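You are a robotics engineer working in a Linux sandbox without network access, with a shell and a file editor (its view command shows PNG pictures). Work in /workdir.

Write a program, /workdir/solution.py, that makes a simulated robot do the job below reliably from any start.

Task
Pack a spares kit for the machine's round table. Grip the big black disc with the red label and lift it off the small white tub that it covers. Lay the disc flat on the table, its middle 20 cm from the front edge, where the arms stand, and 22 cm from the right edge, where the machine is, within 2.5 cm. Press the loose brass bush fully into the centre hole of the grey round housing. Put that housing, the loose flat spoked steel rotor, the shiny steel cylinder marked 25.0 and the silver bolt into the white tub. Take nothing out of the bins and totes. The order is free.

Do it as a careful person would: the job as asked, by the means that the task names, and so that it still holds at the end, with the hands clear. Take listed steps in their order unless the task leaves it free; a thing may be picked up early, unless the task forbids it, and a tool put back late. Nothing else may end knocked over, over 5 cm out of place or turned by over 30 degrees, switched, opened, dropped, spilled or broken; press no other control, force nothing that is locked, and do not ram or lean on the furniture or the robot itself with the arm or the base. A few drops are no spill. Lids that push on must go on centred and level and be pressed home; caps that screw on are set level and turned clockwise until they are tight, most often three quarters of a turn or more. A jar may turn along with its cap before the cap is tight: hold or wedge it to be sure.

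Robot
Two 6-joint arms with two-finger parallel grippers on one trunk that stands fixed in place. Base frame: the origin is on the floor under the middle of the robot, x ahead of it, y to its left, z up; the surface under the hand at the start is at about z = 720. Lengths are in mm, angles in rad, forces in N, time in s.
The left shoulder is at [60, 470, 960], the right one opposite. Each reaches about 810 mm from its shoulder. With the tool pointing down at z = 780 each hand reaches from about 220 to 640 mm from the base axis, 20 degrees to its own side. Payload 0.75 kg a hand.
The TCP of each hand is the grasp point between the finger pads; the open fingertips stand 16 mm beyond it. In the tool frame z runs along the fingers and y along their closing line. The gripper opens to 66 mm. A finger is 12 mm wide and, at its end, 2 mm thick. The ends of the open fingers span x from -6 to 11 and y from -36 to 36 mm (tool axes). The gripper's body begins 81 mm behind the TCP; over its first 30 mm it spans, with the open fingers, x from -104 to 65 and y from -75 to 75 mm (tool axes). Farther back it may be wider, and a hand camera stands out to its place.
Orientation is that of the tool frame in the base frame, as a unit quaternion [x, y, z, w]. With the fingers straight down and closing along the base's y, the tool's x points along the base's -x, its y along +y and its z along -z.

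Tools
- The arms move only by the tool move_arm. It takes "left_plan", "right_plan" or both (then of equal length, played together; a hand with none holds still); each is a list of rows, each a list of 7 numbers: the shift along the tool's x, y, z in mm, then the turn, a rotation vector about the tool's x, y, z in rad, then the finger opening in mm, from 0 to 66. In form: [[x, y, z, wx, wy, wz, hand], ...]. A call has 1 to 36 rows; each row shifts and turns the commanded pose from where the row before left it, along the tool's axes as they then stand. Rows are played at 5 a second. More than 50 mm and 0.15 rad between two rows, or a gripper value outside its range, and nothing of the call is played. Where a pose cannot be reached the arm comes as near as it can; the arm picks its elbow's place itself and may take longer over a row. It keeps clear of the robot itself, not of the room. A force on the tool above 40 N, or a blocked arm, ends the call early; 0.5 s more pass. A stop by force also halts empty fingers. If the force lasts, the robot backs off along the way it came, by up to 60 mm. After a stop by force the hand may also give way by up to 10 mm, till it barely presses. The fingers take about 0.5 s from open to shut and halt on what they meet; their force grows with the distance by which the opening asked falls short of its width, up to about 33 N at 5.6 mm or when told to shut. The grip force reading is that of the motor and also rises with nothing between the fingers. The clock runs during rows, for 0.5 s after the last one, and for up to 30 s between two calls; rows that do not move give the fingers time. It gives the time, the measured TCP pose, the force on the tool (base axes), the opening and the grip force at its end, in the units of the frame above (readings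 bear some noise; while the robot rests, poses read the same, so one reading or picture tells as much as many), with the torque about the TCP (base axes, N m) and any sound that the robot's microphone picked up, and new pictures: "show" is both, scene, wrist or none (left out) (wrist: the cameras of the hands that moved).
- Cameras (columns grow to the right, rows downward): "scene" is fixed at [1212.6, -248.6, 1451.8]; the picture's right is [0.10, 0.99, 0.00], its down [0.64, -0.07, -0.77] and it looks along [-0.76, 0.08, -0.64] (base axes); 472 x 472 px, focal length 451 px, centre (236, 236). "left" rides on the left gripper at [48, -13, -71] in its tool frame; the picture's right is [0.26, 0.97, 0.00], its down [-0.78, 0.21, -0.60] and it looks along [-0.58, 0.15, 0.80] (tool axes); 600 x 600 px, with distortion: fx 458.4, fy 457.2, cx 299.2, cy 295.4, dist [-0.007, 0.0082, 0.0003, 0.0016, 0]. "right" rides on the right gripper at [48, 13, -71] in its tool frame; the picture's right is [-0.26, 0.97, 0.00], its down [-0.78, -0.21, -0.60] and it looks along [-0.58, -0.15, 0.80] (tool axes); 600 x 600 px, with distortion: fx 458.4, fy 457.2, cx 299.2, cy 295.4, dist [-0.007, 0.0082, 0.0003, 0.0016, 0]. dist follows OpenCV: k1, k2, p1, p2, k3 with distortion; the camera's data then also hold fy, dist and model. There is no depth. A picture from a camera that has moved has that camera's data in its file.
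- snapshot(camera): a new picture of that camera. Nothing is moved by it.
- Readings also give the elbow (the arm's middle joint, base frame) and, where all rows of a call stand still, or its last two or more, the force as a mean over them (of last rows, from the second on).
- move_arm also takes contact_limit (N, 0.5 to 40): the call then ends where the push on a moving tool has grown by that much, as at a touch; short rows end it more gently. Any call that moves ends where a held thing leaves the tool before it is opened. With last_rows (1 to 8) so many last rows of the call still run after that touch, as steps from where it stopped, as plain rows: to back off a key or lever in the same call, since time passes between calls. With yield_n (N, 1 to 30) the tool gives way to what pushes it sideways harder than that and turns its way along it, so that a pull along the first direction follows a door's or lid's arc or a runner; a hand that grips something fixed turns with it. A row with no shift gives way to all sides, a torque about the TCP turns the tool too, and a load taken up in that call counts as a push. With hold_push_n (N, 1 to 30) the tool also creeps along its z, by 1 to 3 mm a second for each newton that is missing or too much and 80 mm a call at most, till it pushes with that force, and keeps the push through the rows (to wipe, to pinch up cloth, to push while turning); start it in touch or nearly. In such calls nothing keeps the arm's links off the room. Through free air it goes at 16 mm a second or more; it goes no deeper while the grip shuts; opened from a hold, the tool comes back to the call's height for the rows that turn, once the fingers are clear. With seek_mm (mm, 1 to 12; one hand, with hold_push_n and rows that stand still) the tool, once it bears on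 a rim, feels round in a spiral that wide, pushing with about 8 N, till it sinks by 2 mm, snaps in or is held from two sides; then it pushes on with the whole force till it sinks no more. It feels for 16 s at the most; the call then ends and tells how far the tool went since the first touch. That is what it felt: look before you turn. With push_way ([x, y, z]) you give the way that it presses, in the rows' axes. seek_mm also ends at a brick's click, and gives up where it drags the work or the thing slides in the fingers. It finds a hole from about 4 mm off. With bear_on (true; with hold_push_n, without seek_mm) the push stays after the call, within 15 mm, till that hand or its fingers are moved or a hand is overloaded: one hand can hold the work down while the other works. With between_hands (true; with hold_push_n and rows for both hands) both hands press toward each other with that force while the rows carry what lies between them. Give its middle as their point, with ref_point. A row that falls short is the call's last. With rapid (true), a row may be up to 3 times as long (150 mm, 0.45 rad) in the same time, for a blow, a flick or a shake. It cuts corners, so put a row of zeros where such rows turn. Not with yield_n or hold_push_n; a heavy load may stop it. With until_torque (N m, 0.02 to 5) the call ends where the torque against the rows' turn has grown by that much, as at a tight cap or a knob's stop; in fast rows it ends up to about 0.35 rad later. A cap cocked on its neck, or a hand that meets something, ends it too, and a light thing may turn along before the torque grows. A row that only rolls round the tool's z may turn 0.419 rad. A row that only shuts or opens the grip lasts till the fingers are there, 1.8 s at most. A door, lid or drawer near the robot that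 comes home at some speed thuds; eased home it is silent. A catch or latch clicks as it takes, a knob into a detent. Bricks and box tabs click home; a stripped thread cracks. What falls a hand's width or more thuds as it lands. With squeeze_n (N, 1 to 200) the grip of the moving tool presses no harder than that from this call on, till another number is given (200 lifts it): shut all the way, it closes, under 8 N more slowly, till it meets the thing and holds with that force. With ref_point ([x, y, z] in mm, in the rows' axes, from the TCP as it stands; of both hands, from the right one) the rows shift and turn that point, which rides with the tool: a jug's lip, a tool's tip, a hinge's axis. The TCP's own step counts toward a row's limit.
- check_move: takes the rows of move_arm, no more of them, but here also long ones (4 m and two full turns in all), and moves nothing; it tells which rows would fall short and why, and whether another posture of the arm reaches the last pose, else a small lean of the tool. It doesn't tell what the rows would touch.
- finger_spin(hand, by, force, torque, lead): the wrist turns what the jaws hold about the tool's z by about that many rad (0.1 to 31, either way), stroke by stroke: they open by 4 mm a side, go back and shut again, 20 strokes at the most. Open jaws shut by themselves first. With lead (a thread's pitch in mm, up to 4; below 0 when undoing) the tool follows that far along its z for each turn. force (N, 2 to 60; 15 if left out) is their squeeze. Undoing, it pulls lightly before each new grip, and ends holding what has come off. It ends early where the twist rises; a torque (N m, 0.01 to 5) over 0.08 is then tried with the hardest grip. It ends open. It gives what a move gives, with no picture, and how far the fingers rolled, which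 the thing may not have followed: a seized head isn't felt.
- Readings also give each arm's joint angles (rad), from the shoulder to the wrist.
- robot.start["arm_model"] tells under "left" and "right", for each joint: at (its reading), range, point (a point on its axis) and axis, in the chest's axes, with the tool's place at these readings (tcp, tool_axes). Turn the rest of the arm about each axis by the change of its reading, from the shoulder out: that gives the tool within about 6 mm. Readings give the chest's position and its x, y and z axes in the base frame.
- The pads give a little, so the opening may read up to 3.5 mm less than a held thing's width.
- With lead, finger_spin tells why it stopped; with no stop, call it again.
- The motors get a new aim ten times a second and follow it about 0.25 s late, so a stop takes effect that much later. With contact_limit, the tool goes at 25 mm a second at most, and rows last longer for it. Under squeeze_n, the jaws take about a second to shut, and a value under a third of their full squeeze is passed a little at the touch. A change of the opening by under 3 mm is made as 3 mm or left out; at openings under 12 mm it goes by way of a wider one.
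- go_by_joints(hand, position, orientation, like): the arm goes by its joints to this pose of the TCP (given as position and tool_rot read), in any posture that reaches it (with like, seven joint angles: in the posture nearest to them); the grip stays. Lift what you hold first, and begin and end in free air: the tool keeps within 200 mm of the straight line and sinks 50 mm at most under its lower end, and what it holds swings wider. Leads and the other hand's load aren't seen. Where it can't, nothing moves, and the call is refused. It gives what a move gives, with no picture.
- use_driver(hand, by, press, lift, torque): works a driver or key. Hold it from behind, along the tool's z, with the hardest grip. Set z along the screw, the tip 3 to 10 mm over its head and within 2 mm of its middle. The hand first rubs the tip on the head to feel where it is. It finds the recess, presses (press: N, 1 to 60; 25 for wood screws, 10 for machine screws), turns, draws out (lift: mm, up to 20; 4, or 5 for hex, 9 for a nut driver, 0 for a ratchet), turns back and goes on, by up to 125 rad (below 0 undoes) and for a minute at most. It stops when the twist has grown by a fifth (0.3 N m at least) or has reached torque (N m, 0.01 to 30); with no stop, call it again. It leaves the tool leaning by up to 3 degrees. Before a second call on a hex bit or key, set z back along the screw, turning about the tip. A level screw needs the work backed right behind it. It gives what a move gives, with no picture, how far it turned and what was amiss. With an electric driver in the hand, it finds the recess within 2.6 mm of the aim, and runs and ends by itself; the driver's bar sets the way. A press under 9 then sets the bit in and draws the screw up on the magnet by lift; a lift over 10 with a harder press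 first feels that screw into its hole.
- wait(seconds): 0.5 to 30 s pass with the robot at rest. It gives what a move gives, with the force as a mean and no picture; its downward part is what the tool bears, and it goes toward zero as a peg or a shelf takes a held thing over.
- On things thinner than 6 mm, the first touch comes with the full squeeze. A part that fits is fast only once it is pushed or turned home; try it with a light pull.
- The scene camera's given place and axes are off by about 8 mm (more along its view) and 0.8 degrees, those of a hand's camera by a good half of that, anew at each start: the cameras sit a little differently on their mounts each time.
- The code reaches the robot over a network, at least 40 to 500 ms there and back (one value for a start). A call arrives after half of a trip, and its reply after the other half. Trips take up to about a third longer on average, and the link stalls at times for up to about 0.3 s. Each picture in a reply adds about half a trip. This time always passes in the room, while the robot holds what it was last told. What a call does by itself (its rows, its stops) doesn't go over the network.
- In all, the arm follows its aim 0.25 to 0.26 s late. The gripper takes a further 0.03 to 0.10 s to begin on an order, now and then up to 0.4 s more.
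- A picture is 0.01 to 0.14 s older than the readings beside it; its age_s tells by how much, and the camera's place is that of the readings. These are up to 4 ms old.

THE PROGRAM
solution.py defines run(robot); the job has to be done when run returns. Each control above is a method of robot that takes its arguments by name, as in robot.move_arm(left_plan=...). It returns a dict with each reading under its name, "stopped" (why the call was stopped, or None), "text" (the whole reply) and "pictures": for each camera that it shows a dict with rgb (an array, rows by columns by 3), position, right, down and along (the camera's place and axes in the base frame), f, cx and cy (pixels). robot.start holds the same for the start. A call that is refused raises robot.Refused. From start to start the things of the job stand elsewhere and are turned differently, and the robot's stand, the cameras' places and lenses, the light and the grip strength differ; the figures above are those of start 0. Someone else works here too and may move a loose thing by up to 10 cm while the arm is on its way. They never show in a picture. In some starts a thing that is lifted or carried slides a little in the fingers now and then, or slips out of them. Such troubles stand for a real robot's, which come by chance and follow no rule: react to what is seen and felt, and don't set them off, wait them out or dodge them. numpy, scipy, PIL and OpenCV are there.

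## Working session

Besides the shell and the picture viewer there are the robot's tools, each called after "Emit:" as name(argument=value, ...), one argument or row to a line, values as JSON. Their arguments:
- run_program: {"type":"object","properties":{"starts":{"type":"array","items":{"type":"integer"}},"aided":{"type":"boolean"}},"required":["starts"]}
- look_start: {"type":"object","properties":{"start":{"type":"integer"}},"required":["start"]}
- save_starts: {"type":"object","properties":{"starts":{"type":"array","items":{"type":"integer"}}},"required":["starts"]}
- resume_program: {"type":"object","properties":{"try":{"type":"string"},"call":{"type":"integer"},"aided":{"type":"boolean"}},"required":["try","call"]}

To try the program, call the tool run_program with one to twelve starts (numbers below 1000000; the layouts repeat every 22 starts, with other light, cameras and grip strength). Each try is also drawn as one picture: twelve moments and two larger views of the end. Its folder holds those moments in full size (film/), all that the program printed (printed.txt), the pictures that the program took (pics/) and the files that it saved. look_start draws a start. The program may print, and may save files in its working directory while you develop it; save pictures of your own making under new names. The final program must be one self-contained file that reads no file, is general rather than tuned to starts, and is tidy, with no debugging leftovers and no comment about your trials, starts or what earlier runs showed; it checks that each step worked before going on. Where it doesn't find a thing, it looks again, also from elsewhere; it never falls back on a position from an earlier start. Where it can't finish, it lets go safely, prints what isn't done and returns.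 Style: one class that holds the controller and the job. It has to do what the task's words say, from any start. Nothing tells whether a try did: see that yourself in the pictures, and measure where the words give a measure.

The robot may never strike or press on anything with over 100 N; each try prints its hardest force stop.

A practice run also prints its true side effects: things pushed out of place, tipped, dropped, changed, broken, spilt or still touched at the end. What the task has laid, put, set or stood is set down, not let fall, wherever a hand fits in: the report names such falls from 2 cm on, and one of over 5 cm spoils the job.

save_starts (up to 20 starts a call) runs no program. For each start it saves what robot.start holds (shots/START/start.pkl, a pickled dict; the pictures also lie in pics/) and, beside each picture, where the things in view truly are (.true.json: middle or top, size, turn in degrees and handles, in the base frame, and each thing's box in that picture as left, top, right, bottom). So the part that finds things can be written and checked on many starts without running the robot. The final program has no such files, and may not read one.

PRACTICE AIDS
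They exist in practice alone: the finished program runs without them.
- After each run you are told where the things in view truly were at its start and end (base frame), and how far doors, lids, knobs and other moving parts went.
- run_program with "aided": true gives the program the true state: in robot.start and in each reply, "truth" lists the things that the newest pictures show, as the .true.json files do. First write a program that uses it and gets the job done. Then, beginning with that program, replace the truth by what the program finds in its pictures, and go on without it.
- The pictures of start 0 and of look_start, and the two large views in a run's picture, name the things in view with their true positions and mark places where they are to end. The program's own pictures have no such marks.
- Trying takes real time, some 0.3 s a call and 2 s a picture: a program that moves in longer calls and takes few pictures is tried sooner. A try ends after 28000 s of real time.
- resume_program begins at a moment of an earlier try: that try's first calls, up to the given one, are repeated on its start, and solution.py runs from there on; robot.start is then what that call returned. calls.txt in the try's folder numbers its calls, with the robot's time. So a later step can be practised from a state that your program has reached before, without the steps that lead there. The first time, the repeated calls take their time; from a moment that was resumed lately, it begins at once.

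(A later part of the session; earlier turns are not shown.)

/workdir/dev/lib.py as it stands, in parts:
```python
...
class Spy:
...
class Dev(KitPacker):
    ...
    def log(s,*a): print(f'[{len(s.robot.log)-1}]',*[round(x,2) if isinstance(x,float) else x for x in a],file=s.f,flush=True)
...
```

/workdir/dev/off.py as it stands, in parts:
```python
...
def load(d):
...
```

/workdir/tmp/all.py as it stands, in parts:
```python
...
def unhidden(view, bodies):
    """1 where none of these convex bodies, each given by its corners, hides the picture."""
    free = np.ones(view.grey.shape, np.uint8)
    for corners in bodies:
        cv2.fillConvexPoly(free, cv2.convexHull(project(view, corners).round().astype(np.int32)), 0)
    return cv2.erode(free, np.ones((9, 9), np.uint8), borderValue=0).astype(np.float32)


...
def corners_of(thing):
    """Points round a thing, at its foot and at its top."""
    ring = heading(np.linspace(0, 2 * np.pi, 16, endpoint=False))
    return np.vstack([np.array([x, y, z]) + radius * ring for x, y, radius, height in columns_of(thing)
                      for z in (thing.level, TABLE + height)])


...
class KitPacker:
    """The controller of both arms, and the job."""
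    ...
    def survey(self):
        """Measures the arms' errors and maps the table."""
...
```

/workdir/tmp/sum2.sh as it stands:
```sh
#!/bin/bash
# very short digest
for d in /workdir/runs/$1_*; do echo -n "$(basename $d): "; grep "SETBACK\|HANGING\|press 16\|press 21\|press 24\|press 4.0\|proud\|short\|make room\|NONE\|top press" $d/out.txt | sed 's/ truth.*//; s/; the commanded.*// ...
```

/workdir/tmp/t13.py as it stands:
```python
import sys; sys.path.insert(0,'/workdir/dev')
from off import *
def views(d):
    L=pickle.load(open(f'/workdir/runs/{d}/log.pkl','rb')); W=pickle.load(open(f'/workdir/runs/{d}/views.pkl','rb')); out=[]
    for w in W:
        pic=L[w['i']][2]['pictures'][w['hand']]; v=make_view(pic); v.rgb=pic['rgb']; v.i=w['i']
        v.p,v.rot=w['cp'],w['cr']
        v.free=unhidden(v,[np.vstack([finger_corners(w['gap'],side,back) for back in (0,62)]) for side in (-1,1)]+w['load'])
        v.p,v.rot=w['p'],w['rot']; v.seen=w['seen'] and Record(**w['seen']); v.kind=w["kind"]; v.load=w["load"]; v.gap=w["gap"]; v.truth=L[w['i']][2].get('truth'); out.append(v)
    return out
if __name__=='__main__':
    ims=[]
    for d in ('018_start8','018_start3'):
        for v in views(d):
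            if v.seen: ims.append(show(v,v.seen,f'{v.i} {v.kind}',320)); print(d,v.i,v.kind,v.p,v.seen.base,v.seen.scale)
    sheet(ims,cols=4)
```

Emit:
run_program(
  starts=[235,236,237,238,239,240,241],
  aided=true,
)

```text
start 235: the program ran to its end; ended at 617 s after 271 calls; force stops 0; side effects: none; picture: runs/036_start235/film.png
truly, at the start (base frame, mm): disc middle [521.0, -50.0, 773.0], turned -90.0 degrees; stores table top [370.0, -100.0, 720.0], turned -90.0 degrees; tall housing middle [294.0, 66.0, 735.0], turned -10.0 degrees; rotor middle [390.0, 250.0, 726.0], turned -50.0 degrees; weighing tub middle [521.0, -50.0, 750.0], turned -90.0 degrees; setting master middle [543.0, 226.0, 732.0], turned -140.0 degrees; bolt middle [362.0, -172.0, 729.0], turned -120.0 degrees; brass bush middle [411.0, 110.0, 726.0], turned -90.0 degrees; parts scale tare button middle [375.0, 375.0, 739.0], slid to -0.0 (shut 0.0, open 2.0)
truly, at the end (base frame, mm): disc middle [371.0, -326.0, 748.0], turned -154.0 degrees; stores table top [370.0, -100.0, 720.0], turned -90.0 degrees; tall housing middle [544.0, -56.0, 739.0], turned -36.0 degrees; rotor middle [503.0, -48.0, 758.0], turned -146.0 degrees; weighing tub middle [521.0, -52.0, 750.0], turned -95.0 degrees; setting master middle [499.0, -47.0, 736.0], turned 124.0 degrees; bolt middle [535.0, -17.0, 733.0], turned 176.0 degrees; parts scale tare button middle [375.0, 375.0, 739.0], slid to -0.0 (shut 0.0, open 2.0); parts scale middle [461.0, 430.0, 729.0], turned -90.0 degrees
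truly, parts that move: parts scale tare button slides from 0 (shut) to 2 (open) mm: -0 at the start, -0 to -0 on the way, -0 at the end
Setback: the bush doesn't enter the hole
The kit is packed.

start 236: the program ran to its end; ended at 554 s after 219 calls; force stops 0; side effects: none; picture: runs/036_start236/film.png
truly, at the start (base frame, mm): disc middle [478.0, -50.0, 773.0], turned -90.0 degrees; tall housing middle [348.0, 28.0, 735.0], turned 3.0 degrees; rotor middle [400.0, 282.0, 726.0], turned -13.0 degrees; weighing tub middle [478.0, -50.0, 750.0], turned -90.0 degrees; setting master middle [537.0, 151.0, 732.0], turned -132.0 degrees; bolt middle [336.0, -190.0, 729.0], turned -88.0 degrees; brass bush middle [368.0, 110.0, 726.0], turned -90.0 degrees; parts scale tare button middle [332.0, 375.0, 739.0], slid to -0.0 (shut 0.0, open 2.0); parts scale middle [418.0, 430.0, 729.0], turned -90.0 degrees
truly, at the end (base frame, mm): disc middle [519.0, -325.0, 748.0], turned -118.0 degrees; stores table top [520.0, -100.0, 720.0], turned -90.0 degrees; tall housing middle [499.0, -52.0, 739.0], turned -67.0 degrees; rotor middle [456.0, -46.0, 755.0], turned -112.0 degrees; weighing tub middle [476.0, -49.0, 750.0], turned -92.0 degrees; setting master middle [453.0, -45.0, 736.0], turned -156.0 degrees; bolt middle [491.0, -14.0, 733.0], turned 177.0 degrees; parts scale tare button middle [332.0, 375.0, 739.0], slid to -0.0 (shut 0.0, open 2.0); parts scale middle [418.0, 430.0, 729.0], turned -90.0 degrees
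truly, parts that move: parts scale tare button slides from 0 (shut) to 2 (open) mm: -0 at the start, -0 to -0 on the way, -0 at the end
The kit is packed.

start 237: the program ran to its end; ended at 567 s after 233 calls; force stops 0; side effects: none; picture: runs/036_start237/film.png
truly, at the start (base frame, mm): disc middle [521.0, 0.0, 773.0], turned -90.0 degrees; stores table top [320.0, -50.0, 720.0], turned -90.0 degrees; tall housing middle [260.0, 100.0, 735.0], turned 147.0 degrees; rotor middle [402.0, 344.0, 726.0], turned 144.0 degrees; weighing tub middle [521.0, 0.0, 750.0], turned -90.0 degrees; setting master middle [489.0, 295.0, 732.0], turned -71.0 degrees; bolt middle [269.0, 3.0, 729.0], turned -136.0 degrees; brass bush middle [411.0, 160.0, 726.0], turned -90.0 degrees; parts scale tare button middle [375.0, 425.0, 739.0], slid to -0.0 (shut 0.0, open 2.0); parts scale middle [461.0, 480.0, 729.0], turned -90.0 degrees
truly, at the end (base frame, mm): disc middle [330.0, -280.0, 748.0], turned -145.0 degrees; stores table top [320.0, -50.0, 720.0], turned -90.0 degrees; tall housing middle [545.0, -9.0, 739.0], turned 9.0 degrees; rotor middle [503.0, -2.0, 758.0], turned 118.0 degrees; weighing tub middle [521.0, -5.0, 750.0], turned -95.0 degrees; setting master middle [498.0, 1.0, 736.0], turned -178.0 degrees; parts scale tare button middle [375.0, 425.0, 739.0], slid to -0.0 (shut 0.0, open 2.0); parts scale middle [461.0, 480.0, 729.0], turned -90.0 degrees
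truly, parts that move: parts scale tare button slides from 0 (shut) to 2 (open) mm: -0 at the start, -0 to -0 on the way, -0 at the end
Setback: something is in the way of the left hand
The kit is packed.

start 238: the program ran to its end; ended at 1189 s after 438 calls; force stops 0; side effects: none; picture: runs/036_start238/film.png
truly, at the start (base frame, mm): disc middle [440.0, -74.0, 773.0], turned -90.0 degrees; tall housing middle [271.0, 45.0, 735.0], turned 178.0 degrees; rotor middle [277.0, 163.0, 726.0], turned -58.0 degrees; weighing tub middle [440.0, -74.0, 750.0], turned -90.0 degrees; setting master middle [606.0, 95.0, 732.0], turned 27.0 degrees; bolt middle [243.0, -250.0, 729.0], turned -151.0 degrees; brass bush middle [330.0, 86.0, 726.0], turned -90.0 degrees; parts scale tare button middle [294.0, 351.0, 739.0], slid to -0.0 (shut 0.0, open 2.0)
truly, at the end (base frame, mm): disc middle [421.0, -274.0, 748.0], turned -108.0 degrees; stores table top [420.0, -50.0, 720.0], turned -90.0 degrees; tall housing middle [427.0, -63.0, 739.0], turned -80.0 degrees; rotor middle [432.0, -104.0, 758.0], turned -73.0 degrees; weighing tub middle [430.0, -87.0, 750.0], turned -93.0 degrees; setting master middle [432.0, -111.0, 736.0], turned 30.0 degrees; bolt middle [243.0, -250.0, 729.0], turned -151.0 degrees; parts scale tare button middle [294.0, 351.0, 739.0], slid to -0.0 (shut 0.0, open 2.0); parts scale middle [380.0, 406.0, 729.0], turned -90.0 degrees
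truly, parts that move: parts scale tare button slides from 0 (shut) to 2 (open) mm: -0 at the start, -0 to -0 on the way, -0 at the end
Setback: the bolt is nowhere to be seen
Setback: the bolt is nowhere to be seen
Setback: the bolt is nowhere to be seen
Setback: the bolt is nowhere to be seen
Setback: the bolt is nowhere to be seen
Setback: the bolt is nowhere to be seen
Setback: the bolt is nowhere to be seen
Setback: the bolt is nowhere to be seen
Setback: the bolt is nowhere to be seen
Setback: the bolt is nowhere to be seen
Setback: the bolt is nowhere to be seen
Setback: the bolt is nowhere to be seen
Setback: the bolt is nowhere to be seen
Setback: the bolt is nowhere to be seen
Not done: packing the bolt

start 239: the program ran to its end; ended at 476 s after 199 calls; force stops 0; side effects: none; picture: runs/036_start239/film.png
truly, at the start (base frame, mm): disc middle [536.0, 0.0, 773.0], turned -90.0 degrees; stores table top [420.0, -50.0, 720.0], turned -90.0 degrees; tall housing middle [307.0, 126.0, 735.0], turned -161.0 degrees; rotor middle [466.0, 322.0, 726.0], turned -1.0 degrees; weighing tub middle [536.0, 0.0, 750.0], turned -90.0 degrees; setting master middle [478.0, 194.0, 732.0], turned 92.0 degrees; bolt middle [403.0, -136.0, 729.0], turned 58.0 degrees; brass bush middle [426.0, 160.0, 726.0], turned -90.0 degrees; parts scale tare button middle [390.0, 425.0, 739.0], slid to -0.0 (shut 0.0, open 2.0)
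truly, at the end (base frame, mm): disc middle [420.0, -278.0, 748.0], turned -138.0 degrees; stores table top [420.0, -50.0, 720.0], turned -90.0 degrees; tall housing middle [525.0, 28.0, 739.0], turned 167.0 degrees; rotor middle [533.0, -14.0, 755.0], turned -66.0 degrees; weighing tub middle [530.0, 3.0, 750.0], turned -85.0 degrees; setting master middle [534.0, -18.0, 736.0], turned 38.0 degrees; bolt middle [565.0, 21.0, 733.0], turned 92.0 degrees; parts scale tare button middle [390.0, 425.0, 739.0], slid to -0.0 (shut 0.0, open 2.0); parts scale middle [476.0, 480.0, 729.0], turned -90.0 degrees
truly, parts that move: parts scale tare button slides from 0 (shut) to 2 (open) mm: -0 at the start, -0 to -0 on the way, -0 at the end
The kit is packed.

start 240: the program ran to its end; ended at 511 s after 211 calls; force stops 0; side effects: none; picture: runs/036_start240/film.png
truly, at the start (base frame, mm): disc middle [440.0, -15.0, 773.0], turned -90.0 degrees; stores table top [420.0, -100.0, 720.0], turned -90.0 degrees; tall housing middle [257.0, 21.0, 735.0], turned 23.0 degrees; rotor middle [277.0, 267.0, 726.0], turned -173.0 degrees; weighing tub middle [440.0, -15.0, 750.0], turned -90.0 degrees; setting master middle [530.0, 232.0, 732.0], turned -153.0 degrees; bolt middle [245.0, -164.0, 729.0], turned -26.0 degrees; brass bush middle [330.0, 145.0, 726.0], turned -90.0 degrees; parts scale tare button middle [294.0, 410.0, 739.0], slid to -0.0 (shut 0.0, open 2.0); parts scale middle [380.0, 465.0, 729.0], turned -90.0 degrees
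truly, at the end (base frame, mm): disc middle [414.0, -334.0, 748.0], turned -164.0 degrees; stores table top [420.0, -100.0, 720.0], turned -90.0 degrees; tall housing middle [436.0, 8.0, 739.0], turned -56.0 degrees; rotor middle [440.0, -37.0, 755.0], turned 179.0 degrees; weighing tub middle [438.0, -15.0, 750.0], turned -88.0 degrees; setting master middle [442.0, -39.0, 736.0], turned -179.0 degrees; parts scale tare button middle [294.0, 410.0, 739.0], slid to -0.0 (shut 0.0, open 2.0); parts scale middle [380.0, 465.0, 729.0], turned -90.0 degrees; batch card middle [320.0, 690.0, 720.0], turned -90.0 degrees
truly, parts that move: parts scale tare button slides from 0 (shut) to 2 (open) mm: -0 at the start, -0 to -0 on the way, -0 at the end
The kit is packed.

start 241: the program ran to its end; ended at 664 s after 267 calls; force stops 0; side effects: none; picture: runs/036_start241/film.png
truly, at the start (base frame, mm): disc middle [617.0, -100.0, 773.0], turned -90.0 degrees; stores table top [420.0, -150.0, 720.0], turned -90.0 degrees; tall housing middle [437.0, 17.0, 735.0], turned 41.0 degrees; rotor middle [594.0, 234.0, 726.0], turned 148.0 degrees; weighing tub middle [617.0, -100.0, 750.0], turned -90.0 degrees; setting master middle [594.0, 46.0, 732.0], turned -75.0 degrees; bolt middle [557.0, -239.0, 729.0], turned 43.0 degrees; brass bush middle [507.0, 60.0, 726.0], turned -90.0 degrees; parts scale tare button middle [471.0, 325.0, 739.0], slid to -0.0 (shut 0.0, open 2.0)
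truly, at the end (base frame, mm): disc middle [419.0, -381.0, 748.0], turned -140.0 degrees; stores table top [420.0, -150.0, 720.0], turned -90.0 degrees; tall housing middle [642.0, -103.0, 739.0], turned -26.0 degrees; rotor middle [600.0, -98.0, 758.0], turned 67.0 degrees; weighing tub middle [617.0, -100.0, 750.0], turned -92.0 degrees; setting master middle [594.0, -95.0, 736.0], turned -116.0 degrees; parts scale tare button middle [471.0, 325.0, 739.0], slid to -0.0 (shut 0.0, open 2.0); parts scale middle [557.0, 380.0, 729.0], turned -90.0 degrees
truly, parts that move: parts scale tare button slides from 0 (shut) to 2 (open) mm: -0 at the start, -0 to -0 on the way, -0 at the end
The kit is packed.
```

```bash
cd /workdir; bash tmp/sum2.sh 036 | cut -c1-400; grep -n "edges" runs/036_start238/out.txt; sed -n '/def find_bolt/,/^def [a-z_]*(/p' src/c_classify.py src/b_vision.py; ls runs/036_start238/pics | head -20
```

```text
036_start235: t P t t P21 t t P24 [104] SETBACK the bush doesn't enter the hole t P H tp [ 0.6 -1. 0.1] pr0.24T s2 s-0 s0 s2 

036_start236: t P tp [-1. 4. 0.6] pr0.6T [78] no-bolt s0 s1 s-0 s-0 

036_start237: t P tp [1.5 0.7 0.9] pr0.38T s1 s1 s0 [175] SETBACK something is in the way of the left hand s5 

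036_start238: t P tp [0.6 0.7 0. ] pr0.42T [79] no-bolt [81] no-bolt [83] no-bolt [85] no-bolt [88] no-bolt [90] no-bolt [92] no-bolt [94] no-bolt [94] SETBACK the bolt is nowhere to be seen [98] no-bolt [100] no-bolt [102] no-bolt [104] no-bolt [107] no-bolt [109] no-bolt [111] no-bolt [113] no-bolt [113] SETBACK the bolt is nowhere to be seen [117] no-bolt [119] no-bolt [121] no-bolt [123] no-bo

036_start239: t P H tp [-1.7 1.7 -0.7] pr0.01T s-0 s1 s0 s1 

036_start240: t P tp [-0.1 -0.4 1.5] pr1.19F tp [ 0.2 -0.2 0.3] pr0.04T [86] no-bolt s2 s0 s-0 s-0 [192] no-rotor 

036_start241: t t t t t P H tp [-3.2 3.7 -0. ] pr0.21T s1 s0 s1 [228] no-rotor [230] no-rotor s3 

14:[22] edges namespace(point=array([ 219. , -202.9,  720. ]), normal=array([-1., -0.,  0.])) namespace(point=array([ 370.2, -495.3,  720. ]), normal=array([ 0., -1.,  0.])) goal [ 420.  -275.1  720. ] back 750.0 clutter 375
def find_bolt(view, middle, reach, on_table, least=0.7):
    """The bolt shows as a patch of fine detail of its shape, with some shade, on the smooth table."""
    step = 1.5 if reach > 100 else 1.0
    plan = plan_view(view, middle, reach + 45, SHAPES["bolt"].top, step)
    grey = plan.image.mean(2)
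    detail = np.abs(grey - cv2.GaussianBlur(grey, (0, 0), 2.0 / step))
    busy = np.clip(cv2.GaussianBlur(detail, (0, 0), 1.0 / step) / 0.012 - 0.4, 0, 1)
    free = cv2.erode((plan.free * on_table(plan.points)).astype(np.float32), np.ones((5, 5)))
    busy = busy * free + 0.25 * (1 - free)
    dx, dy = np.mgrid[-45:45.1:step, -45:45.1:step]
    yaws = np.arange(0, 2 * np.pi, np.pi / 18)

    def zones(yaw, shift=(0, 0)):
        c, s = np.cos(yaw), np.sin(yaw)
        x, y = dx - shift[0], dy - shift[1]
        return bolt_zones(c * x + s * y, c * y - s * x)

    def kernel(*place):
        return sum(w * z / z.sum() for w, z in zip((0.75, 0.25, -0.8, -0.6), zones(*place))).astype(np.float32)

    scores = np.array([cv2.filter2D(busy, -1, kernel(yaw)) for yaw in yaws])
    best = scores.max(0) * (np.linalg.norm(plan.points[..., :2] - middle[:2], axis=2) <= reach) * (grey > 0.5)
    row, col = np.unravel_index(best.argmax(), best.shape)
    if best[row, col] < least:
        return None
    patch, levels = (cv2.getRectSubPix(image, dx.shape, (float(col), float(row))) for image in (busy, grey))
    yaw = yaws[scores[:, row, col].argmax()]
    shank, wings, flanks, _ = zones(yaw)
    if np.percentile(levels[shank | wings], 10) > 0.92 * np.percentile(levels[flanks], 75):
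        return None
    tries = [(yaw + d, shift) for d in np.linspace(-0.12, 0.12, 7) for shift in np.mgrid[-3:4, -3:4].reshape(2, -1).T]
    merits = np.array([(patch * kernel(*place)).sum() for place in tries])
    weights = np.exp((merits - merits.max()) / 0.02)
    yaw, shift = (np.average([place[i] for place in tries], 0, weights) for i in (0, 1))
    return Record(kind="bolt", base=np.r_[plan.points[row, col, :2] + shift, middle[2]], yaw=yaw, cov=None,
                  fit=float(merits.max()), in_view=1.0, scale=plan.pixels[row, col] / step)


def detect(view, kind, middle, reach, rough=False):
000_left.json
000_left.png
000_right.json
000_right.png
000_scene.json
000_scene.png
006_right.json
006_right.png
009_right.json
009_right.png
011_right.json
011_right.png
014_right.json
014_right.png
016_right.json
016_right.png
020_left.json
020_left.png
023_left.json
023_left.png
```

```bash
cd /workdir; cat src/c_classify.py; sed -n 1,80p src/b_vision.py
```

```text
def looks_right(view, seen):
    """Whether a fitted outline has the colours of the thing that was looked for."""
    shape = SHAPES[seen.kind]
    if seen.in_view < 0.6 or seen.fit < 0.55:
        return False

    def rings(*radii, height=shape.top):
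        return ring_colours(view, seen.base, height, radii)

    def level(colours):
        return np.median(colours.mean(1))

    if seen.kind == "tub":
        return True
    if not np.percentile(rings(shape.radius + 16, shape.radius + 22, height=0).mean(1), 65) > 0.55:
        return False
    if seen.kind == "disc":
        return level(rings(30, 50, 75)) < 0.5 and np.mean(redness(rings(66, 74, 82)) > 0.2) > 0.01
    if seen.kind in ("bush", "bushed housing"):
        height = SHAPES["bush"].top + SEAT * (seen.kind != "bush")
        face, hole = rings(6, 8, height=height), rings(0.5, 1.5, 2.5, height=height)
        glares = level(face) > 1.0 and np.median(yellowness(hole)) > 0.03
        return (glares or np.median(yellowness(face)) > 0.05) and level(hole) < 0.75 * level(face)
    hub = np.median(blueness(rings(6, 7.5, height=12 if seen.kind == "rotor" else shape.top)))
    if seen.kind == "rotor":
        return hub > 0.035 > np.median(blueness(rings(16, 24)))
    if seen.kind == "housing":
        return (0.3 < level(rings(14, 16, 18, 22)) < 0.88 and np.percentile(blueness(rings(8, 10, 12)), 85) < 0.035
                and level(rings(1, 2.5)) < 0.55 * level(rings(8, 10)))
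    label = rings(*range(2, 14)).mean(1)
    return (seen.fit > 0.68 and level(rings(1, 3, 5)) > 0.5 and abs(hub) < 0.025
            and 0.12 < np.percentile(label, 3) < 0.8 * np.percentile(label, 80))


def bolt_zones(along, across):
    """The shank, the head's wings, the table at both sides and beyond both ends, from above."""
    x, y = along, np.abs(across)
    wide = np.where(x < -16, 9, 5)
    return ((np.abs(x) < 28) & (y < 4.5), (np.abs(x + 25.5) < 3.5) & (y > 5) & (y < 9),
            (np.abs(x) < 33) & (y > wide + 5) & (y < wide + 11), (np.abs(np.abs(x) - 39) < 4) & (y < 9))


def find_bolt(view, middle, reach, on_table, least=0.7):
    """The bolt shows as a patch of fine detail of its shape, with some shade, on the smooth table."""
    step = 1.5 if reach > 100 else 1.0
    plan = plan_view(view, middle, reach + 45, SHAPES["bolt"].top, step)
    grey = plan.image.mean(2)
    detail = np.abs(grey - cv2.GaussianBlur(grey, (0, 0), 2.0 / step))
    busy = np.clip(cv2.GaussianBlur(detail, (0, 0), 1.0 / step) / 0.012 - 0.4, 0, 1)
    free = cv2.erode((plan.free * on_table(plan.points)).astype(np.float32), np.ones((5, 5)))
    busy = busy * free + 0.25 * (1 - free)
    dx, dy = np.mgrid[-45:45.1:step, -45:45.1:step]
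    yaws = np.arange(0, 2 * np.pi, np.pi / 18)

    def zones(yaw, shift=(0, 0)):
        c, s = np.cos(yaw), np.sin(yaw)
        x, y = dx - shift[0], dy - shift[1]
        return bolt_zones(c * x + s * y, c * y - s * x)

    def kernel(*place):
        return sum(w * z / z.sum() for w, z in zip((0.75, 0.25, -0.8, -0.6), zones(*place))).astype(np.float32)

    scores = np.array([cv2.filter2D(busy, -1, kernel(yaw)) for yaw in yaws])
    best = scores.max(0) * (np.linalg.norm(plan.points[..., :2] - middle[:2], axis=2) <= reach) * (grey > 0.5)
    row, col = np.unravel_index(best.argmax(), best.shape)
    if best[row, col] < least:
        return None
    patch, levels = (cv2.getRectSubPix(image, dx.shape, (float(col), float(row))) for image in (busy, grey))
    yaw = yaws[scores[:, row, col].argmax()]
    shank, wings, flanks, _ = zones(yaw)
    if np.percentile(levels[shank | wings], 10) > 0.92 * np.percentile(levels[flanks], 75):
        return None
    tries = [(yaw + d, shift) for d in np.linspace(-0.12, 0.12, 7) for shift in np.mgrid[-3:4, -3:4].reshape(2, -1).T]
    merits = np.array([(patch * kernel(*place)).sum() for place in tries])
    weights = np.exp((merits - merits.max()) / 0.02)
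    yaw, shift = (np.average([place[i] for place in tries], 0, weights) for i in (0, 1))
    return Record(kind="bolt", base=np.r_[plan.points[row, col, :2] + shift, middle[2]], yaw=yaw, cov=None,
                  fit=float(merits.max()), in_view=1.0, scale=plan.pixels[row, col] / step)


def detect(view, kind, middle, reach, rough=False):
    """The best match for a round thing or the tub within reach of middle, or None."""
    best = None
    for base, yaw in candidates(view, kind, middle, reach, (0.9, 0.95, 1.0, 1.05, 1.1) if rough else (1.0,)):
        seen = refine(view, kind, base, yaw, 6 if kind == "disc" else 2.5, 20)
        seen.doubt *= 5 if rough else 1
        if looks_right(view, seen) and (best is None or seen.fit > best.fit + 0.02):
            best = seen
    return best


def trace(view, kind, base, yaw, reach):
    """The outline of a thing that is known to be near base, be it in shade or partly hidden; or None."""
    guesses = [(base, yaw)] + [(base + 4.5 * out, yaw) for out in heading(np.arange(6) * np.pi / 3)]
    fits = [refine(view, kind, *guess, 4.0, 2.0) for guess in guesses + candidates(view, kind, base, reach, (1.0,))]
    fits = [seen for seen in fits if seen.in_view > 0.12 and seen.fit > 0.5 and span(seen.base, base) < reach]
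    return max(fits, key=lambda seen: seen.fit * seen.in_view ** 0.5 - span(seen.base, base) / 55, default=None)


def flange_gap(view, base):
    """By how much the bush stands proud of its seat in a housing near base, or None if it isn't in it."""
    bush = trace(view, "bush", base + SEAT * UP, 0.0, 12.0)
    if bush is None:
        return None
    top = bush.base + SHAPES["bush"].top * UP
    hidden = unhidden(view, [top + 10.5 * heading(np.arange(16) * np.pi / 8) - np.array([8 * UP, 0 * UP] * 8)])
    housing = trace(Record(**{**vars(view), "free": view.free * hidden}), "housing", base, 0.0, 12.0)
    if housing is None:
        return None
    sight = top - view.p
    on_axis = bush.base + sight * ((housing.base - top)[:2] @ sight[:2]) / (sight[:2] @ sight[:2])
    return on_axis[2] - housing.base[2] - SEAT if span(on_axis, housing.base) < 2 else None
# ---------------------------------------------------------------- outlines

# Round things: the height of the face that is matched, the outer radius, and the circles that
# show as (radius, height, side); side 1 is the half toward the camera, -1 the other, 0 all.
HOUSING = [(24, 21, -1), (23.2, 21.8, 1), (24, 0.5, 1), (20.5, 22, 0), (12.2, 22, 1)]
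SHAPES = {
    "disc": Record(top=46.0, radius=90.0, circles=[(90, 45.5, -1), (90, 45.5, 1), (90, 0, 1)]),
    "housing": Record(top=22.0, radius=24.0, circles=HOUSING + [(6.1, 22, 0)]),
    "bushed housing": Record(top=22.0, radius=24.0, circles=HOUSING + [(10.2, 28.9, 0), (3.8, 29, 0)]),
    "bush": Record(top=13.0, radius=10.5, circles=[(10.2, 12.9, 0), (3.8, 13, 0)]),
    "cylinder": Record(top=25.0, radius=24.0, circles=[(23.9, 24.8, -1), (23.9, 24.8, 1)]),
    "rotor": Record(top=9.5, radius=27.0, circles=[(26.8, 9.2, -1), (21.8, 9.5, 0), (9.6, 12, -1)]),
    "bolt": Record(top=7.0, radius=30.0, circles=None),
    "tub": Record(top=60.0, radius=72.0, circles=None),
}


def segment(start, end, count):
    """Points along a line, and its direction at each."""
    start, end = np.array(start, float), np.array(end, float)
    way = (end - start) / np.linalg.norm(end - start)
    return start + np.linspace(0.08, 0.92, count)[:, None] * (end - start), np.tile(way, (count, 1))


def joined(parts):
    return np.vstack([p for p, _ in parts]), np.vstack([t for _, t in parts])


def round_outline(circles, eye):
    parts = []
    for radius, height, side in circles:
        out = heading(np.linspace(0, 2 * np.pi, int(24 + 1.5 * radius), endpoint=False))
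        points = radius * out + height * UP
        sight = eye - points
        facing = (out * sight).sum(1) / np.linalg.norm(sight, axis=1)
        shown = facing > 0.05 if side > 0 else facing < 0.05 if side < 0 else np.isfinite(facing)
        parts.append((points[shown], np.cross(UP, out[shown])))
    return joined(parts)


def tub_outline():
    parts = []
    for angle in np.arange(4) * np.pi / 2:
        out, along = heading(angle), heading(angle + np.pi / 2)
        for half in (58.7, 52.8):
            middle = half * out + 60 * UP
            parts.append(segment(middle - 48 * along, middle + 48 * along, 16))
    return joined(parts)


def outline(kind, base, yaw, eye):
    """Points and tangents of a thing's edges as seen from eye; base is the middle of its foot."""
    rot = turn(yaw * UP)
    eye = (eye - base) @ rot
    points, tangents = tub_outline() if kind == "tub" else round_outline(SHAPES[kind].circles, eye)
    return points @ rot.T + base, tangents @ rot.T


def finger_corners(gap, side, back):
    """Corners of a finger's section so far behind its end: near and far inner, far and near outer."""
    near, far = TIP[0] + TIP_HALF + FLARE_NEAR * back, TIP[0] - TIP_HALF - FLARE_FAR * back
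    inner, outer = gap / 2 + FLARE_IN * back, gap / 2 + TIP_THICK + FLARE_OUT * back
    return np.array([[x, side * y, TIP[2] - back]
                     for x, y in ((near, inner), (far, inner), (far, outer), (near, outer))])


def finger_outline(gap):
    parts = []
    for side in (-1, 1):
        end, root = finger_corners(gap, side, 0), finger_corners(gap, side, 30)
        for a, b in ((end[0], end[1]), (end[1], root[1]), (root[3], end[3])):
            parts.append(segment(*(a, b)[::-side], 10))
    return joined(parts)


# ---------------------------------------------------------------- edges

def image_normals(view, points, tangents):
    uv = project(view, points)
    along = project(view, points + 0.05 * tangents) - uv
```

```bash
cd /workdir; python3 - <<'EOF'
import cv2,numpy as np
ims=[cv2.imread(f'runs/036_start238/pics/{n}_right.png') for n in ('006','009','011','014','016')]
ims.append(np.zeros_like(ims[0]))
cv2.imwrite('tmp/a.png',np.vstack([np.hstack(ims[:3]),np.hstack(ims[3:])]))
EOF
cat src/d_room.py | sed -n 1,119p
```

```text
# ---------------------------------------------------------------- the table

def median_shown(values, shown, axis):
    return np.ma.median(np.ma.masked_array(values, ~shown), axis)


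def table_edge(view, inside, outward, width):
    """The edge that is met going outward from a place on the table: a point and a normal, or None.

    Shade before an edge goes on darkening up to it, so the edge is where the darkening ends.
    """
    steps = np.arange(0, 600, 2.0)
    points = (inside + steps[:, None, None] * heading(outward)
              + np.arange(-width, width, 4.0)[:, None] * heading(outward + np.pi / 2))
    uv = project(view, points)
    level, shown = sample(view.smooth, uv).mean(2), sample(view.free, uv) > 0.9
    drop, shown = level[:-3] - level[3:], shown[:-3] & shown[3:]
    shown &= shown.sum(1, keepdims=True) >= 15
    darkening, change = (median_shown(d, shown, 1).filled(0) for d in (drop, np.abs(drop)))
    first = int(np.argmax(change > 0.07))
    if first < 8 or median_shown(level[first - 8:first], shown[first - 8:first], None) < 0.75:
        return None
    end = first + int(np.argmax(darkening[first:] < 0.008))
    distance = steps[end - 7 + change[end - 7:end + 4].argmax()] + 3

    def line(x, _):
        middle, along = inside + x[0] * heading(x[1]), width * heading(x[1] + np.pi / 2)
        return segment(middle - along, middle + along, 80)

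    x, _, in_view, fit = fit_edges(view, line, np.array([distance, outward]), [0.1, 0.002], np.diag([1e-4, 100]),
                                   (6, 4, 2), lambda uv, n: sample(view.free, uv) > 0.9)
    if in_view * width < 30 or fit < 0.4:
        return None
    return Record(point=inside + x[0] * heading(x[1]), normal=heading(x[1]))


def table_levels(views):
    """Places on the table, and the brightest and the usual level that the views show at each."""
    points = np.stack([*np.mgrid[200:950:5.0, -500:600:5.0], np.full((150, 220), TABLE)], -1)
    levels, shown = [], []
    for view in views:
        sight, uv = points - view.p, project(view, points)
        levels.append(sample(view.grey, uv))
        shown.append((sample(view.free, uv) > 0.9) & (sight @ view.rot[:, 2] > 50)
                     & (-sight[..., 2] > 0.45 * np.linalg.norm(sight, axis=2)))
    levels, shown = np.array(levels), np.array(shown)
    return points, np.ma.masked_array(levels, ~shown).max(0).filled(1), median_shown(levels, shown, 0).filled(1)


# ---------------------------------------------------------------- room to move

# The gripper's body in the tool frame: its rail, the box on its far side, its camera and the wrist.
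BODY = np.array([[x, y, z] for xs, ys, zs in (
    ((-32, 0, 32), range(-75, 76, 25), (-81,)), ((-104, -80, -55), (-25, 0, 25), (-81, -135)),
    ((40, 65), (-30, 0, 30), (-60,)), ((-45, 45), (-45, 45), (-150, -200))) for x in xs for y in ys for z in zs])
# What is in the way is given as upright columns: rows of x, y, radius and height above the table.
FAR = 1e5
PLATFORM = [188 - FAR, 0, FAR, 165]
BIN_HEIGHT, CLUTTER_HEIGHT = 195.0, 20.0


def hand_points(gap):
    return np.vstack([BODY] + [finger_corners(gap, side, back)
                               for side in (-1, 1) for back in (0, 7, 15, 25, 40, 60, 80)])


def columns_of(thing):
    if thing.kind == "tub":
        parts = [(x, y, 15, 60) for x in np.linspace(-45, 45, 5) for y in np.linspace(-45, 45, 5)]
    elif thing.kind == "bolt":
        parts = [(-24, 0, 10, 18)] + [(x, 0, 6, 13) for x in range(-16, 25, 8)]
    elif thing.kind == "disc":
        parts = [(0, 0, 90, 46), (0, 0, 12, 56)]
    elif thing.kind in ("housing", "bushed housing"):
        parts = [(0, 0, 24, 30)]
    else:
        parts = [(0, 0, SHAPES[thing.kind].radius, SHAPES[thing.kind].top + 1)]
    parts = np.array(parts, float)
    return np.c_[parts[:, :2] @ turn(thing.yaw * UP)[:2, :2].T + thing.base[:2], parts[:, 2],
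                 parts[:, 3] + thing.level - TABLE]


def corners_of(thing):
    """Points round a thing, at its foot and at its top."""
    ring = heading(np.linspace(0, 2 * np.pi, 16, endpoint=False))
    return np.vstack([np.array([x, y, z]) + radius * ring for x, y, radius, height in columns_of(thing)
                      for z in (thing.level, TABLE + height)])


def beside(points, columns):
    """Level distance from each point to each column."""
    return np.linalg.norm(points[:, None, :2] - columns[:, :2], axis=2) - columns[:, 2]


def clearance(points, columns):
    aside, above = beside(points, columns), points[:, 2:] - TABLE - columns[:, 3]
    return np.where((aside > 0) & (above > 0), np.hypot(aside, above), np.maximum(aside, above)).min(initial=FAR)


def between(p_from, rot_from, p, rot, share):
    """The pose at a share of the way between two, turning about the upright without passing behind."""
    spin = (tool_yaw(rot) - tool_yaw(rot_from)) * UP
    swing = turn_vector(rot_from.T @ turn(-spin) @ rot)
    return p_from + share * (p - p_from), turn(share * spin) @ rot_from @ turn(share * swing)


def strain(arm, wrist):
    """How hard it is for the arm to have its wrist at these points: near full stretch it sticks."""
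    stretch = np.linalg.norm(wrist - arm.shoulder, axis=-1)
    cost = (np.maximum(stretch - 520, 0) / 25) ** 2 + (np.maximum(260 - stretch, 0) / 30) ** 2
    return np.where(stretch < 572, cost, np.inf)


def burden(arm, kind, p, rot):
    """The share of its strength that an arm's shoulder needs to lift a thing at this pose."""
    own = 10.5 * span(p - 200 * rot[:, 2], arm.shoulder) + 8 * span(p, arm.shoulder)
    return (own + 1.55 * GRIPS[kind].weight * span(p, arm.shoulder)) / arm.strength
```

View /workdir/tmp/a.png

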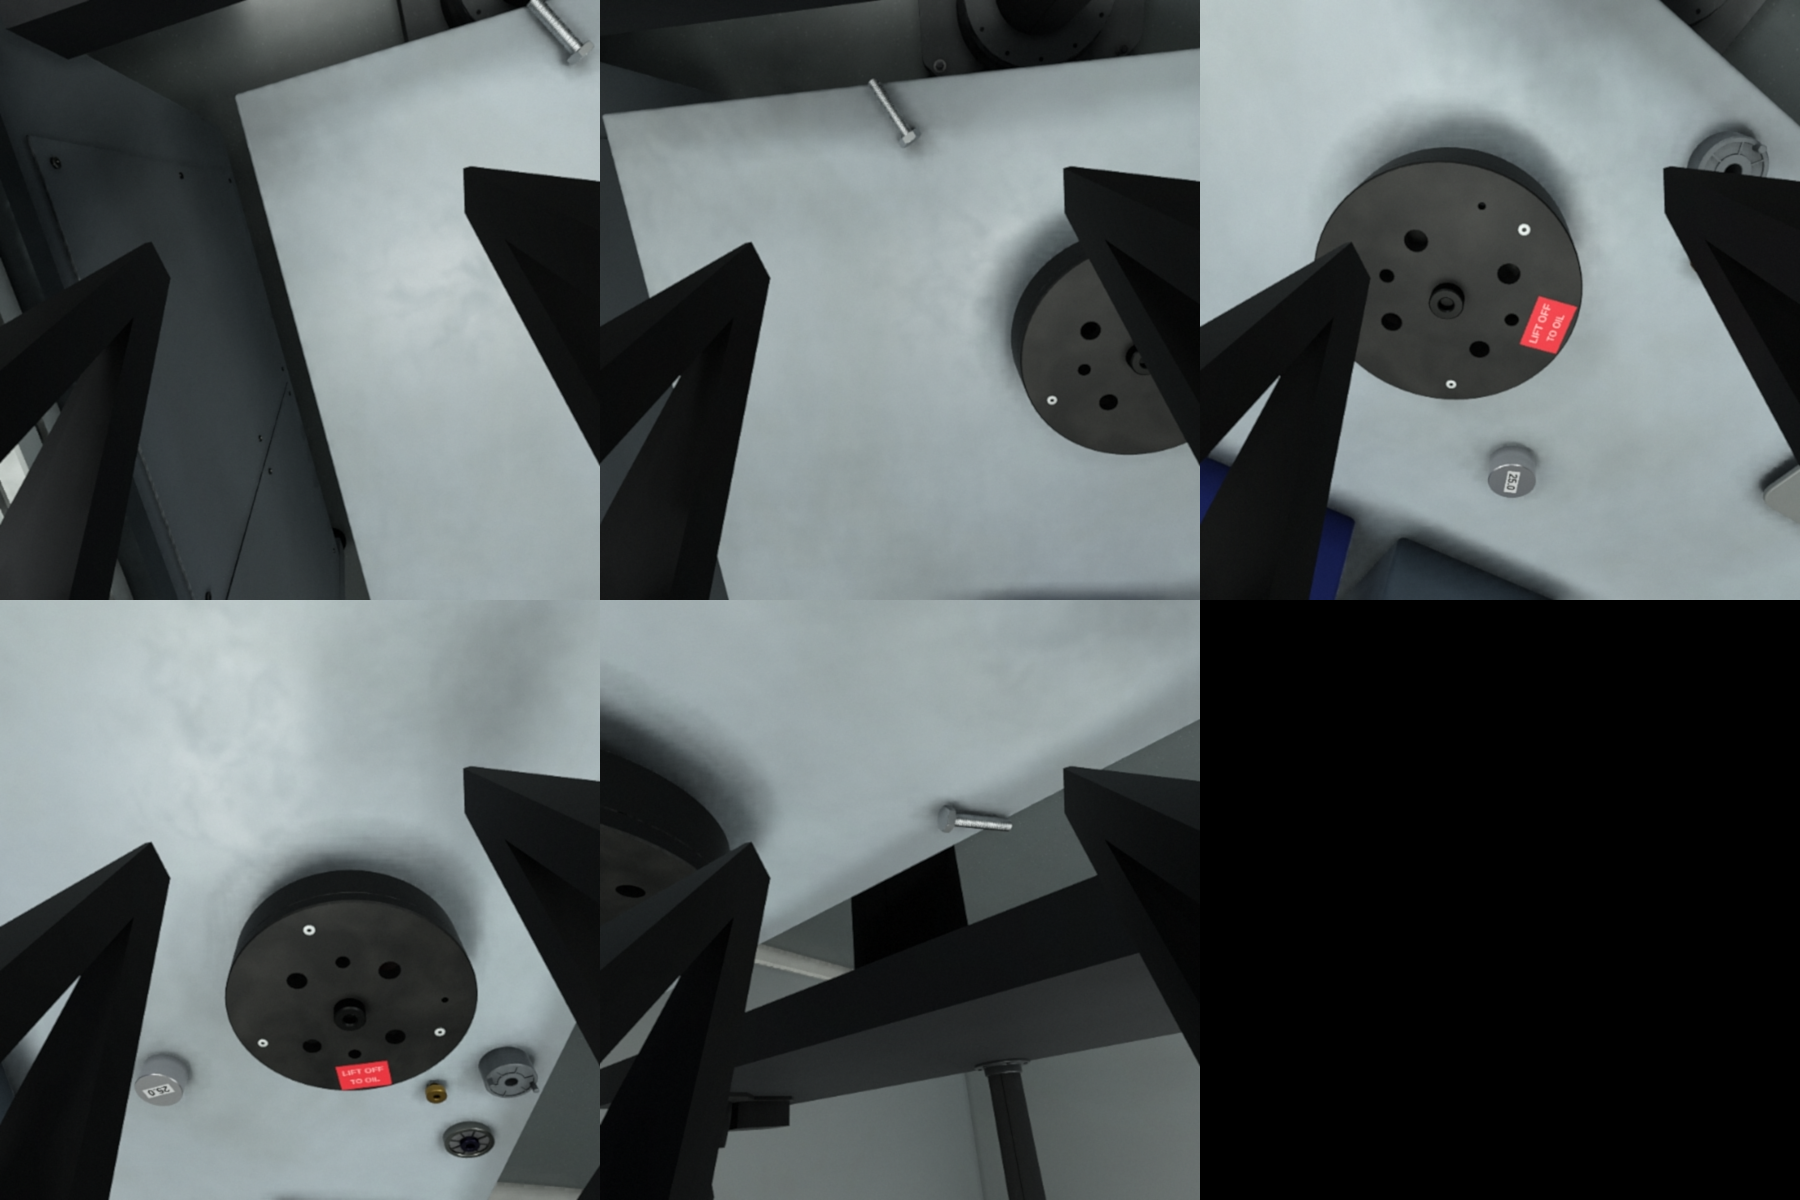

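```bash
cd /workdir; sed -n '/^def plan_view/,/^def candidates/p' src/b_vision.py; cat tmp/t50.py | head -40; ls runs | tr '\n' ' ' | tail -c 1500
```

```text
def plan_view(view, middle, reach, height, step):
    """The picture laid onto a level plane: rows run along x and columns along y."""
    ticks = np.arange(-reach, reach + step / 2, step)
    points = np.stack(np.broadcast_arrays(middle[0] + ticks[:, None], middle[1] + ticks, middle[2] + height), -1)
    sight = points - view.p
    uv = project(view, points).astype(np.float32)
    scale = view.f[0] / np.linalg.norm(sight, axis=2)
    steep = (-sight[..., 2] * scale / view.f[0] > 0.4) & (sight @ view.rot[:, 2] > 20)
    blur = 0.5 * step * view.f[0] / max(view.p[2] - middle[2] - height, 60)
    smooth = cv2.GaussianBlur(view.smooth, (0, 0), blur) if blur > 0.8 else view.smooth
    return Record(points=points, step=step, pixels=scale * step,
                  image=cv2.remap(smooth, uv, None, cv2.INTER_LINEAR, borderMode=cv2.BORDER_REPLICATE),
                  free=cv2.remap(view.free, uv, None, cv2.INTER_LINEAR) * steep)


def edge_field(plan, grain):
    """Direction of the edges as cos and sin of twice their angle, and their strength, at most 1."""
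    gx, gy = (cv2.Sobel(plan.image, -1, *d) / 8 for d in ((0, 1), (1, 0)))
    strength = (gx * gx + gy * gy).sum(2)
    norm = plan.free / (strength + (3 * grain * np.minimum(plan.pixels, 1.5)) ** 2)
    fields = (gx * gx - gy * gy).sum(2), 2 * (gx * gy).sum(2), strength
    return [(f * norm).astype(np.float32) for f in fields]


def outline_response(fields, points, tangents, step):
    """At each place of a plan view, how well the edges there follow this outline."""
    half = int(np.abs(points[:, :2]).max() / step) + 4
    rows, cols = (points[:, :2] / step + half).round().astype(int).T
    angle = 2 * np.arctan2(tangents[:, 0], -tangents[:, 1])
    response = 0
    for field, value in zip(fields, (np.cos(angle), np.sin(angle))):
        kernel = np.zeros((2 * half + 1,) * 2, np.float32)
        np.add.at(kernel, (rows, cols), value / len(points))
        response = response + cv2.filter2D(field, -1, cv2.GaussianBlur(kernel, (0, 0), 0.7),
                                           borderType=cv2.BORDER_CONSTANT)
    return response


def candidates(view, kind, middle, reach, sizes):
import sys; sys.path.insert(0,'/workdir/tmp')
from t13 import *
ims=[]
for d in sys.argv[1:]:
    vs=[v for v in views(d) if v.kind=='tub' and v.seen and not v.load]
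    out=open('runs/'+d+'/out.txt').read()
    import re
    idx=[int(x) for x in re.findall(r'\[(\d+)\] in tub',out)]
    for i in idx:
        v=[v for v in vs if v.i==i]
        if not v: continue
        v=v[-1]
        uv=project(v,v.seen.base+30*UP); ims.append(crop(v,uv,min(300,80*v.seen.scale),None,f'{d} {v.i}',320))
sheet(ims,cols=4)
003_start2 004_start0 005_start0 006_start0 007_start0 007_start1 007_start13 007_start17 007_start2 007_start8 008_start0 009_start0 010_start0 010_start1 010_start2 011_start0 012_start0 012_start15 012_start2 013_start2 014_start2 015_start2 016_start2 017_start2 018_start3 018_start8 019_start3 019_start8 020_start8 021_start8 022_start8 023_start8 024_start3 024_start8 025_start0 025_start1 025_start2 025_start8 026_start4 026_start5 026_start6 026_start8 027_start4 027_start6 027_start7 027_start9 028_start10 028_start11 028_start12 028_start14 028_start16 028_start6 029_start12 029_start13 029_start15 029_start16 030_start17 030_start18 030_start19 030_start20 030_start21 031_start0 031_start17 031_start19 031_start3 031_start8 032_start0 032_start18 032_start19 032_start21 033_start101 033_start112 034_start220 034_start221 034_start222 034_start223 034_start224 034_start225 034_start226 034_start227 035_start228 035_start229 035_start230 035_start231 035_start232 035_start233 035_start234 036_start235 036_start236 036_start237 036_start238 036_start239 036_start240 036_start241 
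```

```bash
cd /workdir; cat tmp/t13.py; grep -l find_bolt tmp/*.py; python3 - <<'EOF'
import sys; sys.path.insert(0,'/workdir/dev')
from lib import *
class R:
    class Refused(Exception): pass
class Off:
    def __init__(s,d):
        s.L=pickle.load(open(f'/workdir/runs/{d}/log.pkl','rb')); s.start=s.L[0][2]; s.i=0; s.Refused=R.Refused
print([ (n) for n,k,r in Off('036_start238').L[:30]])
EOF
cat dev/off.py
```

```text
import sys; sys.path.insert(0,'/workdir/dev')
from off import *
def views(d):
    L=pickle.load(open(f'/workdir/runs/{d}/log.pkl','rb')); W=pickle.load(open(f'/workdir/runs/{d}/views.pkl','rb')); out=[]
    for w in W:
        pic=L[w['i']][2]['pictures'][w['hand']]; v=make_view(pic); v.rgb=pic['rgb']; v.i=w['i']
        v.p,v.rot=w['cp'],w['cr']
        v.free=unhidden(v,[np.vstack([finger_corners(w['gap'],side,back) for back in (0,62)]) for side in (-1,1)]+w['load'])
        v.p,v.rot=w['p'],w['rot']; v.seen=w['seen'] and Record(**w['seen']); v.kind=w["kind"]; v.load=w["load"]; v.gap=w["gap"]; v.truth=L[w['i']][2].get('truth'); out.append(v)
    return out
if __name__=='__main__':
    ims=[]
    for d in ('018_start8','018_start3'):
        for v in views(d):
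            if v.seen: ims.append(show(v,v.seen,f'{v.i} {v.kind}',320)); print(d,v.i,v.kind,v.p,v.seen.base,v.seen.scale)
    sheet(ims,cols=4)
tmp/all.py
tmp/final.py
tmp/good_033.py
tmp/t34.py
['start', 'go_by_joints', 'go_by_joints', 'move_arm', 'move_arm', 'snapshot', 'move_arm', 'snapshot', 'move_arm', 'snapshot', 'move_arm', 'snapshot', 'move_arm', 'snapshot', 'move_arm', 'move_arm', 'snapshot', 'move_arm', 'snapshot', 'move_arm', 'snapshot', 'move_arm', 'snapshot', 'move_arm', 'move_arm', 'move_arm', 'snapshot', 'move_arm', 'move_arm', 'move_arm']
import sys; sys.path.insert(0,'/workdir/dev')
from lib import *
class Fake:
    Refused=Exception
    def __init__(s,start): s.start=start
    def snapshot(s,camera): return s.next
def load(d):
    L=pickle.load(open(f'/workdir/runs/{d}/log.pkl','rb')); F=Fake(L[0][2]); J=Dev.__new__(Dev); J.f=sys.stdout; KitPacker.__init__(J,Spy(F)); V=[]
    for i,(n,kw,r) in enumerate(L):
        J.robot.eat(r)
        if n=='snapshot':
            if kw['camera']!='scene':
                F.next=r; v=J.take_view(J.arms[kw['camera']]); v.i=i; v.rgb=r['pictures'][kw['camera']]['rgb']; v.truth=dict(J.robot.truth); V.append(v)
        else: J.take_readings(r)
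    return J,V,L
def crop(v,uv,r,pts=None,label='',n=240):
    k=n/(2*r); M=np.array([[k,0,n/2-k*uv[0]],[0,k,n/2-k*uv[1]]]); im=cv2.warpAffine(v.rgb,M,(n,n),flags=cv2.INTER_CUBIC)
    if pts is not None:
        for u in project(v,pts): cv2.circle(im,tuple(int(round(x)) for x in M@[*u,1]),0,(255,0,0))
    cv2.putText(im,label,(2,12),0,.4,(255,255,0)); return im
def show(v,s,label='',n=240):
    pts=outline(s.kind,s.base,s.yaw,v.p)[0] if s.kind!='bolt' else s.base+7*UP+np.array([[x,y,0] for x in range(-29,30,2) for y in ((-9,9) if x<-21 else (-5,5))])@turn(s.yaw*UP).T
    return crop(v,project(v,s.base+SHAPES[s.kind].top*.7*UP),(SHAPES[s.kind].radius*1.25+6)*s.scale,pts,label+' %.2f'%s.fit,n)
def sheet(ims,f='/workdir/tmp/a.png',cols=6):
    ims=ims+[np.zeros_like(ims[0])]*(-len(ims)%cols); cv2.imwrite(f,np.vstack([np.hstack(ims[i:i+cols]) for i in range(0,len(ims),cols)])[...,::-1])
```

```bash
cd /workdir; cat > tmp/t60.py <<'EOF'
# replay the survey offline, save views + edges for bolt tests
import sys; sys.path.insert(0,'/workdir/dev')
from lib import *
import io,os
class Rep:
    class Refused(Exception): pass
    def __init__(s,d):
        s.L=pickle.load(open(f'/workdir/runs/{d}/log.pkl','rb')); s.start=s.L[0][2]; s.i=0
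    def __getattr__(s,name):
        def f(**kw):
            s.i+=1; n,k,r=s.L[s.i]; assert n==name,(s.i,n,name); return r
        return f
os.makedirs('/workdir/tmp/bv',exist_ok=True)
for d in sys.argv[1:]:
    d=os.path.basename(d)
    if os.path.exists(f'/workdir/tmp/bv/{d}.pkl'): continue
    R=Rep(d); J=Dev.__new__(Dev); J.f=io.StringIO(); J.views=[]; KitPacker.__init__(J,Spy(R)); V=[]
    s0=J.search
    def search(kind,view,middle,reach):
        if kind=='bolt':
            others=[corners_of(t) for o,t in J.things.items() if o!=kind and (t.base-view.p)@view.rot[:,2]>50]
            w={k:v for k,v in vars(view).items() if k not in('arm','sightings')}; w['free']=view.free*unhidden(view,others); V.append(w); return None
        return s0(kind,view,middle,reach)
    J.search=search
    try: J.survey()
    except AssertionError as e: print(d,'differs',e); continue
    tr=J.robot.truth.get('bolt'); off=J.things['disc'].base[:2]-J.robot.truth['disc']['centre'][:2]
    pickle.dump(dict(V=V,front=J.front,right=J.right,truth=tr,off=off,fix=J.fixtures),open(f'/workdir/tmp/bv/{d}.pkl','wb')); print(d,tr and tr['centre'],off)
EOF
(python3 tmp/t60.py runs/034_* runs/036_start23[5-7] > tmp/o1.txt 2>&1 &  python3 tmp/t60.py runs/035_* runs/036_start23[89] runs/036_start24* > tmp/o2.txt 2>&1; wait); cat tmp/o1.txt tmp/o2.txt; du -sh tmp/bv; df -h /workdir | tail -1
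```

```text
034_start220 [365.0, -327.0, 729.0] [-12.   -0.6]
034_start221 [451.0, -191.0, 729.0] [ 2.7 -7.3]
034_start222 [402.0, 32.0, 729.0] [ 7.9 -2.5]
034_start223 [339.0, -165.0, 729.0] [-2.5 -1.7]
034_start224 [290.0, -208.0, 729.0] [-7.4 -1.9]
034_start225 [337.0, 51.0, 729.0] [ 5.5 -7.9]
034_start226 [436.0, -28.0, 729.0] [ 8.5 -0.5]
034_start227 [325.0, -86.0, 729.0] [3.7 0.1]
036_start235 [362.0, -172.0, 729.0] [-2.4  5.8]
036_start236 [336.0, -190.0, 729.0] [-8.2  1.8]
036_start237 [269.0, 3.0, 729.0] [10.  -1.8]
035_start228 [244.0, -104.0, 729.0] [11.3 -1.1]
035_start229 [373.0, -202.0, 729.0] [-5.2  7.5]
035_start230 [441.0, -112.0, 729.0] [ 0.7 -1.5]
035_start231 [350.0, -171.0, 729.0] [5.2 2. ]
035_start232 [393.0, -125.0, 729.0] [-3.8  0.6]
035_start233 [399.0, -317.0, 729.0] [-1.7  0.3]
035_start234 [273.0, 0.0, 729.0] [ 5.2 -4. ]
036_start238 [243.0, -250.0, 729.0] [-3.7  0.8]
036_start239 [403.0, -136.0, 729.0] [ 6. -3.]
036_start240 [245.0, -164.0, 729.0] [2.  2.8]
036_start241 [557.0, -239.0, 729.0] [4.8 4. ]
2.2G	tmp/bv
/dev/vda        252G  9.5G   72G  12% /
```

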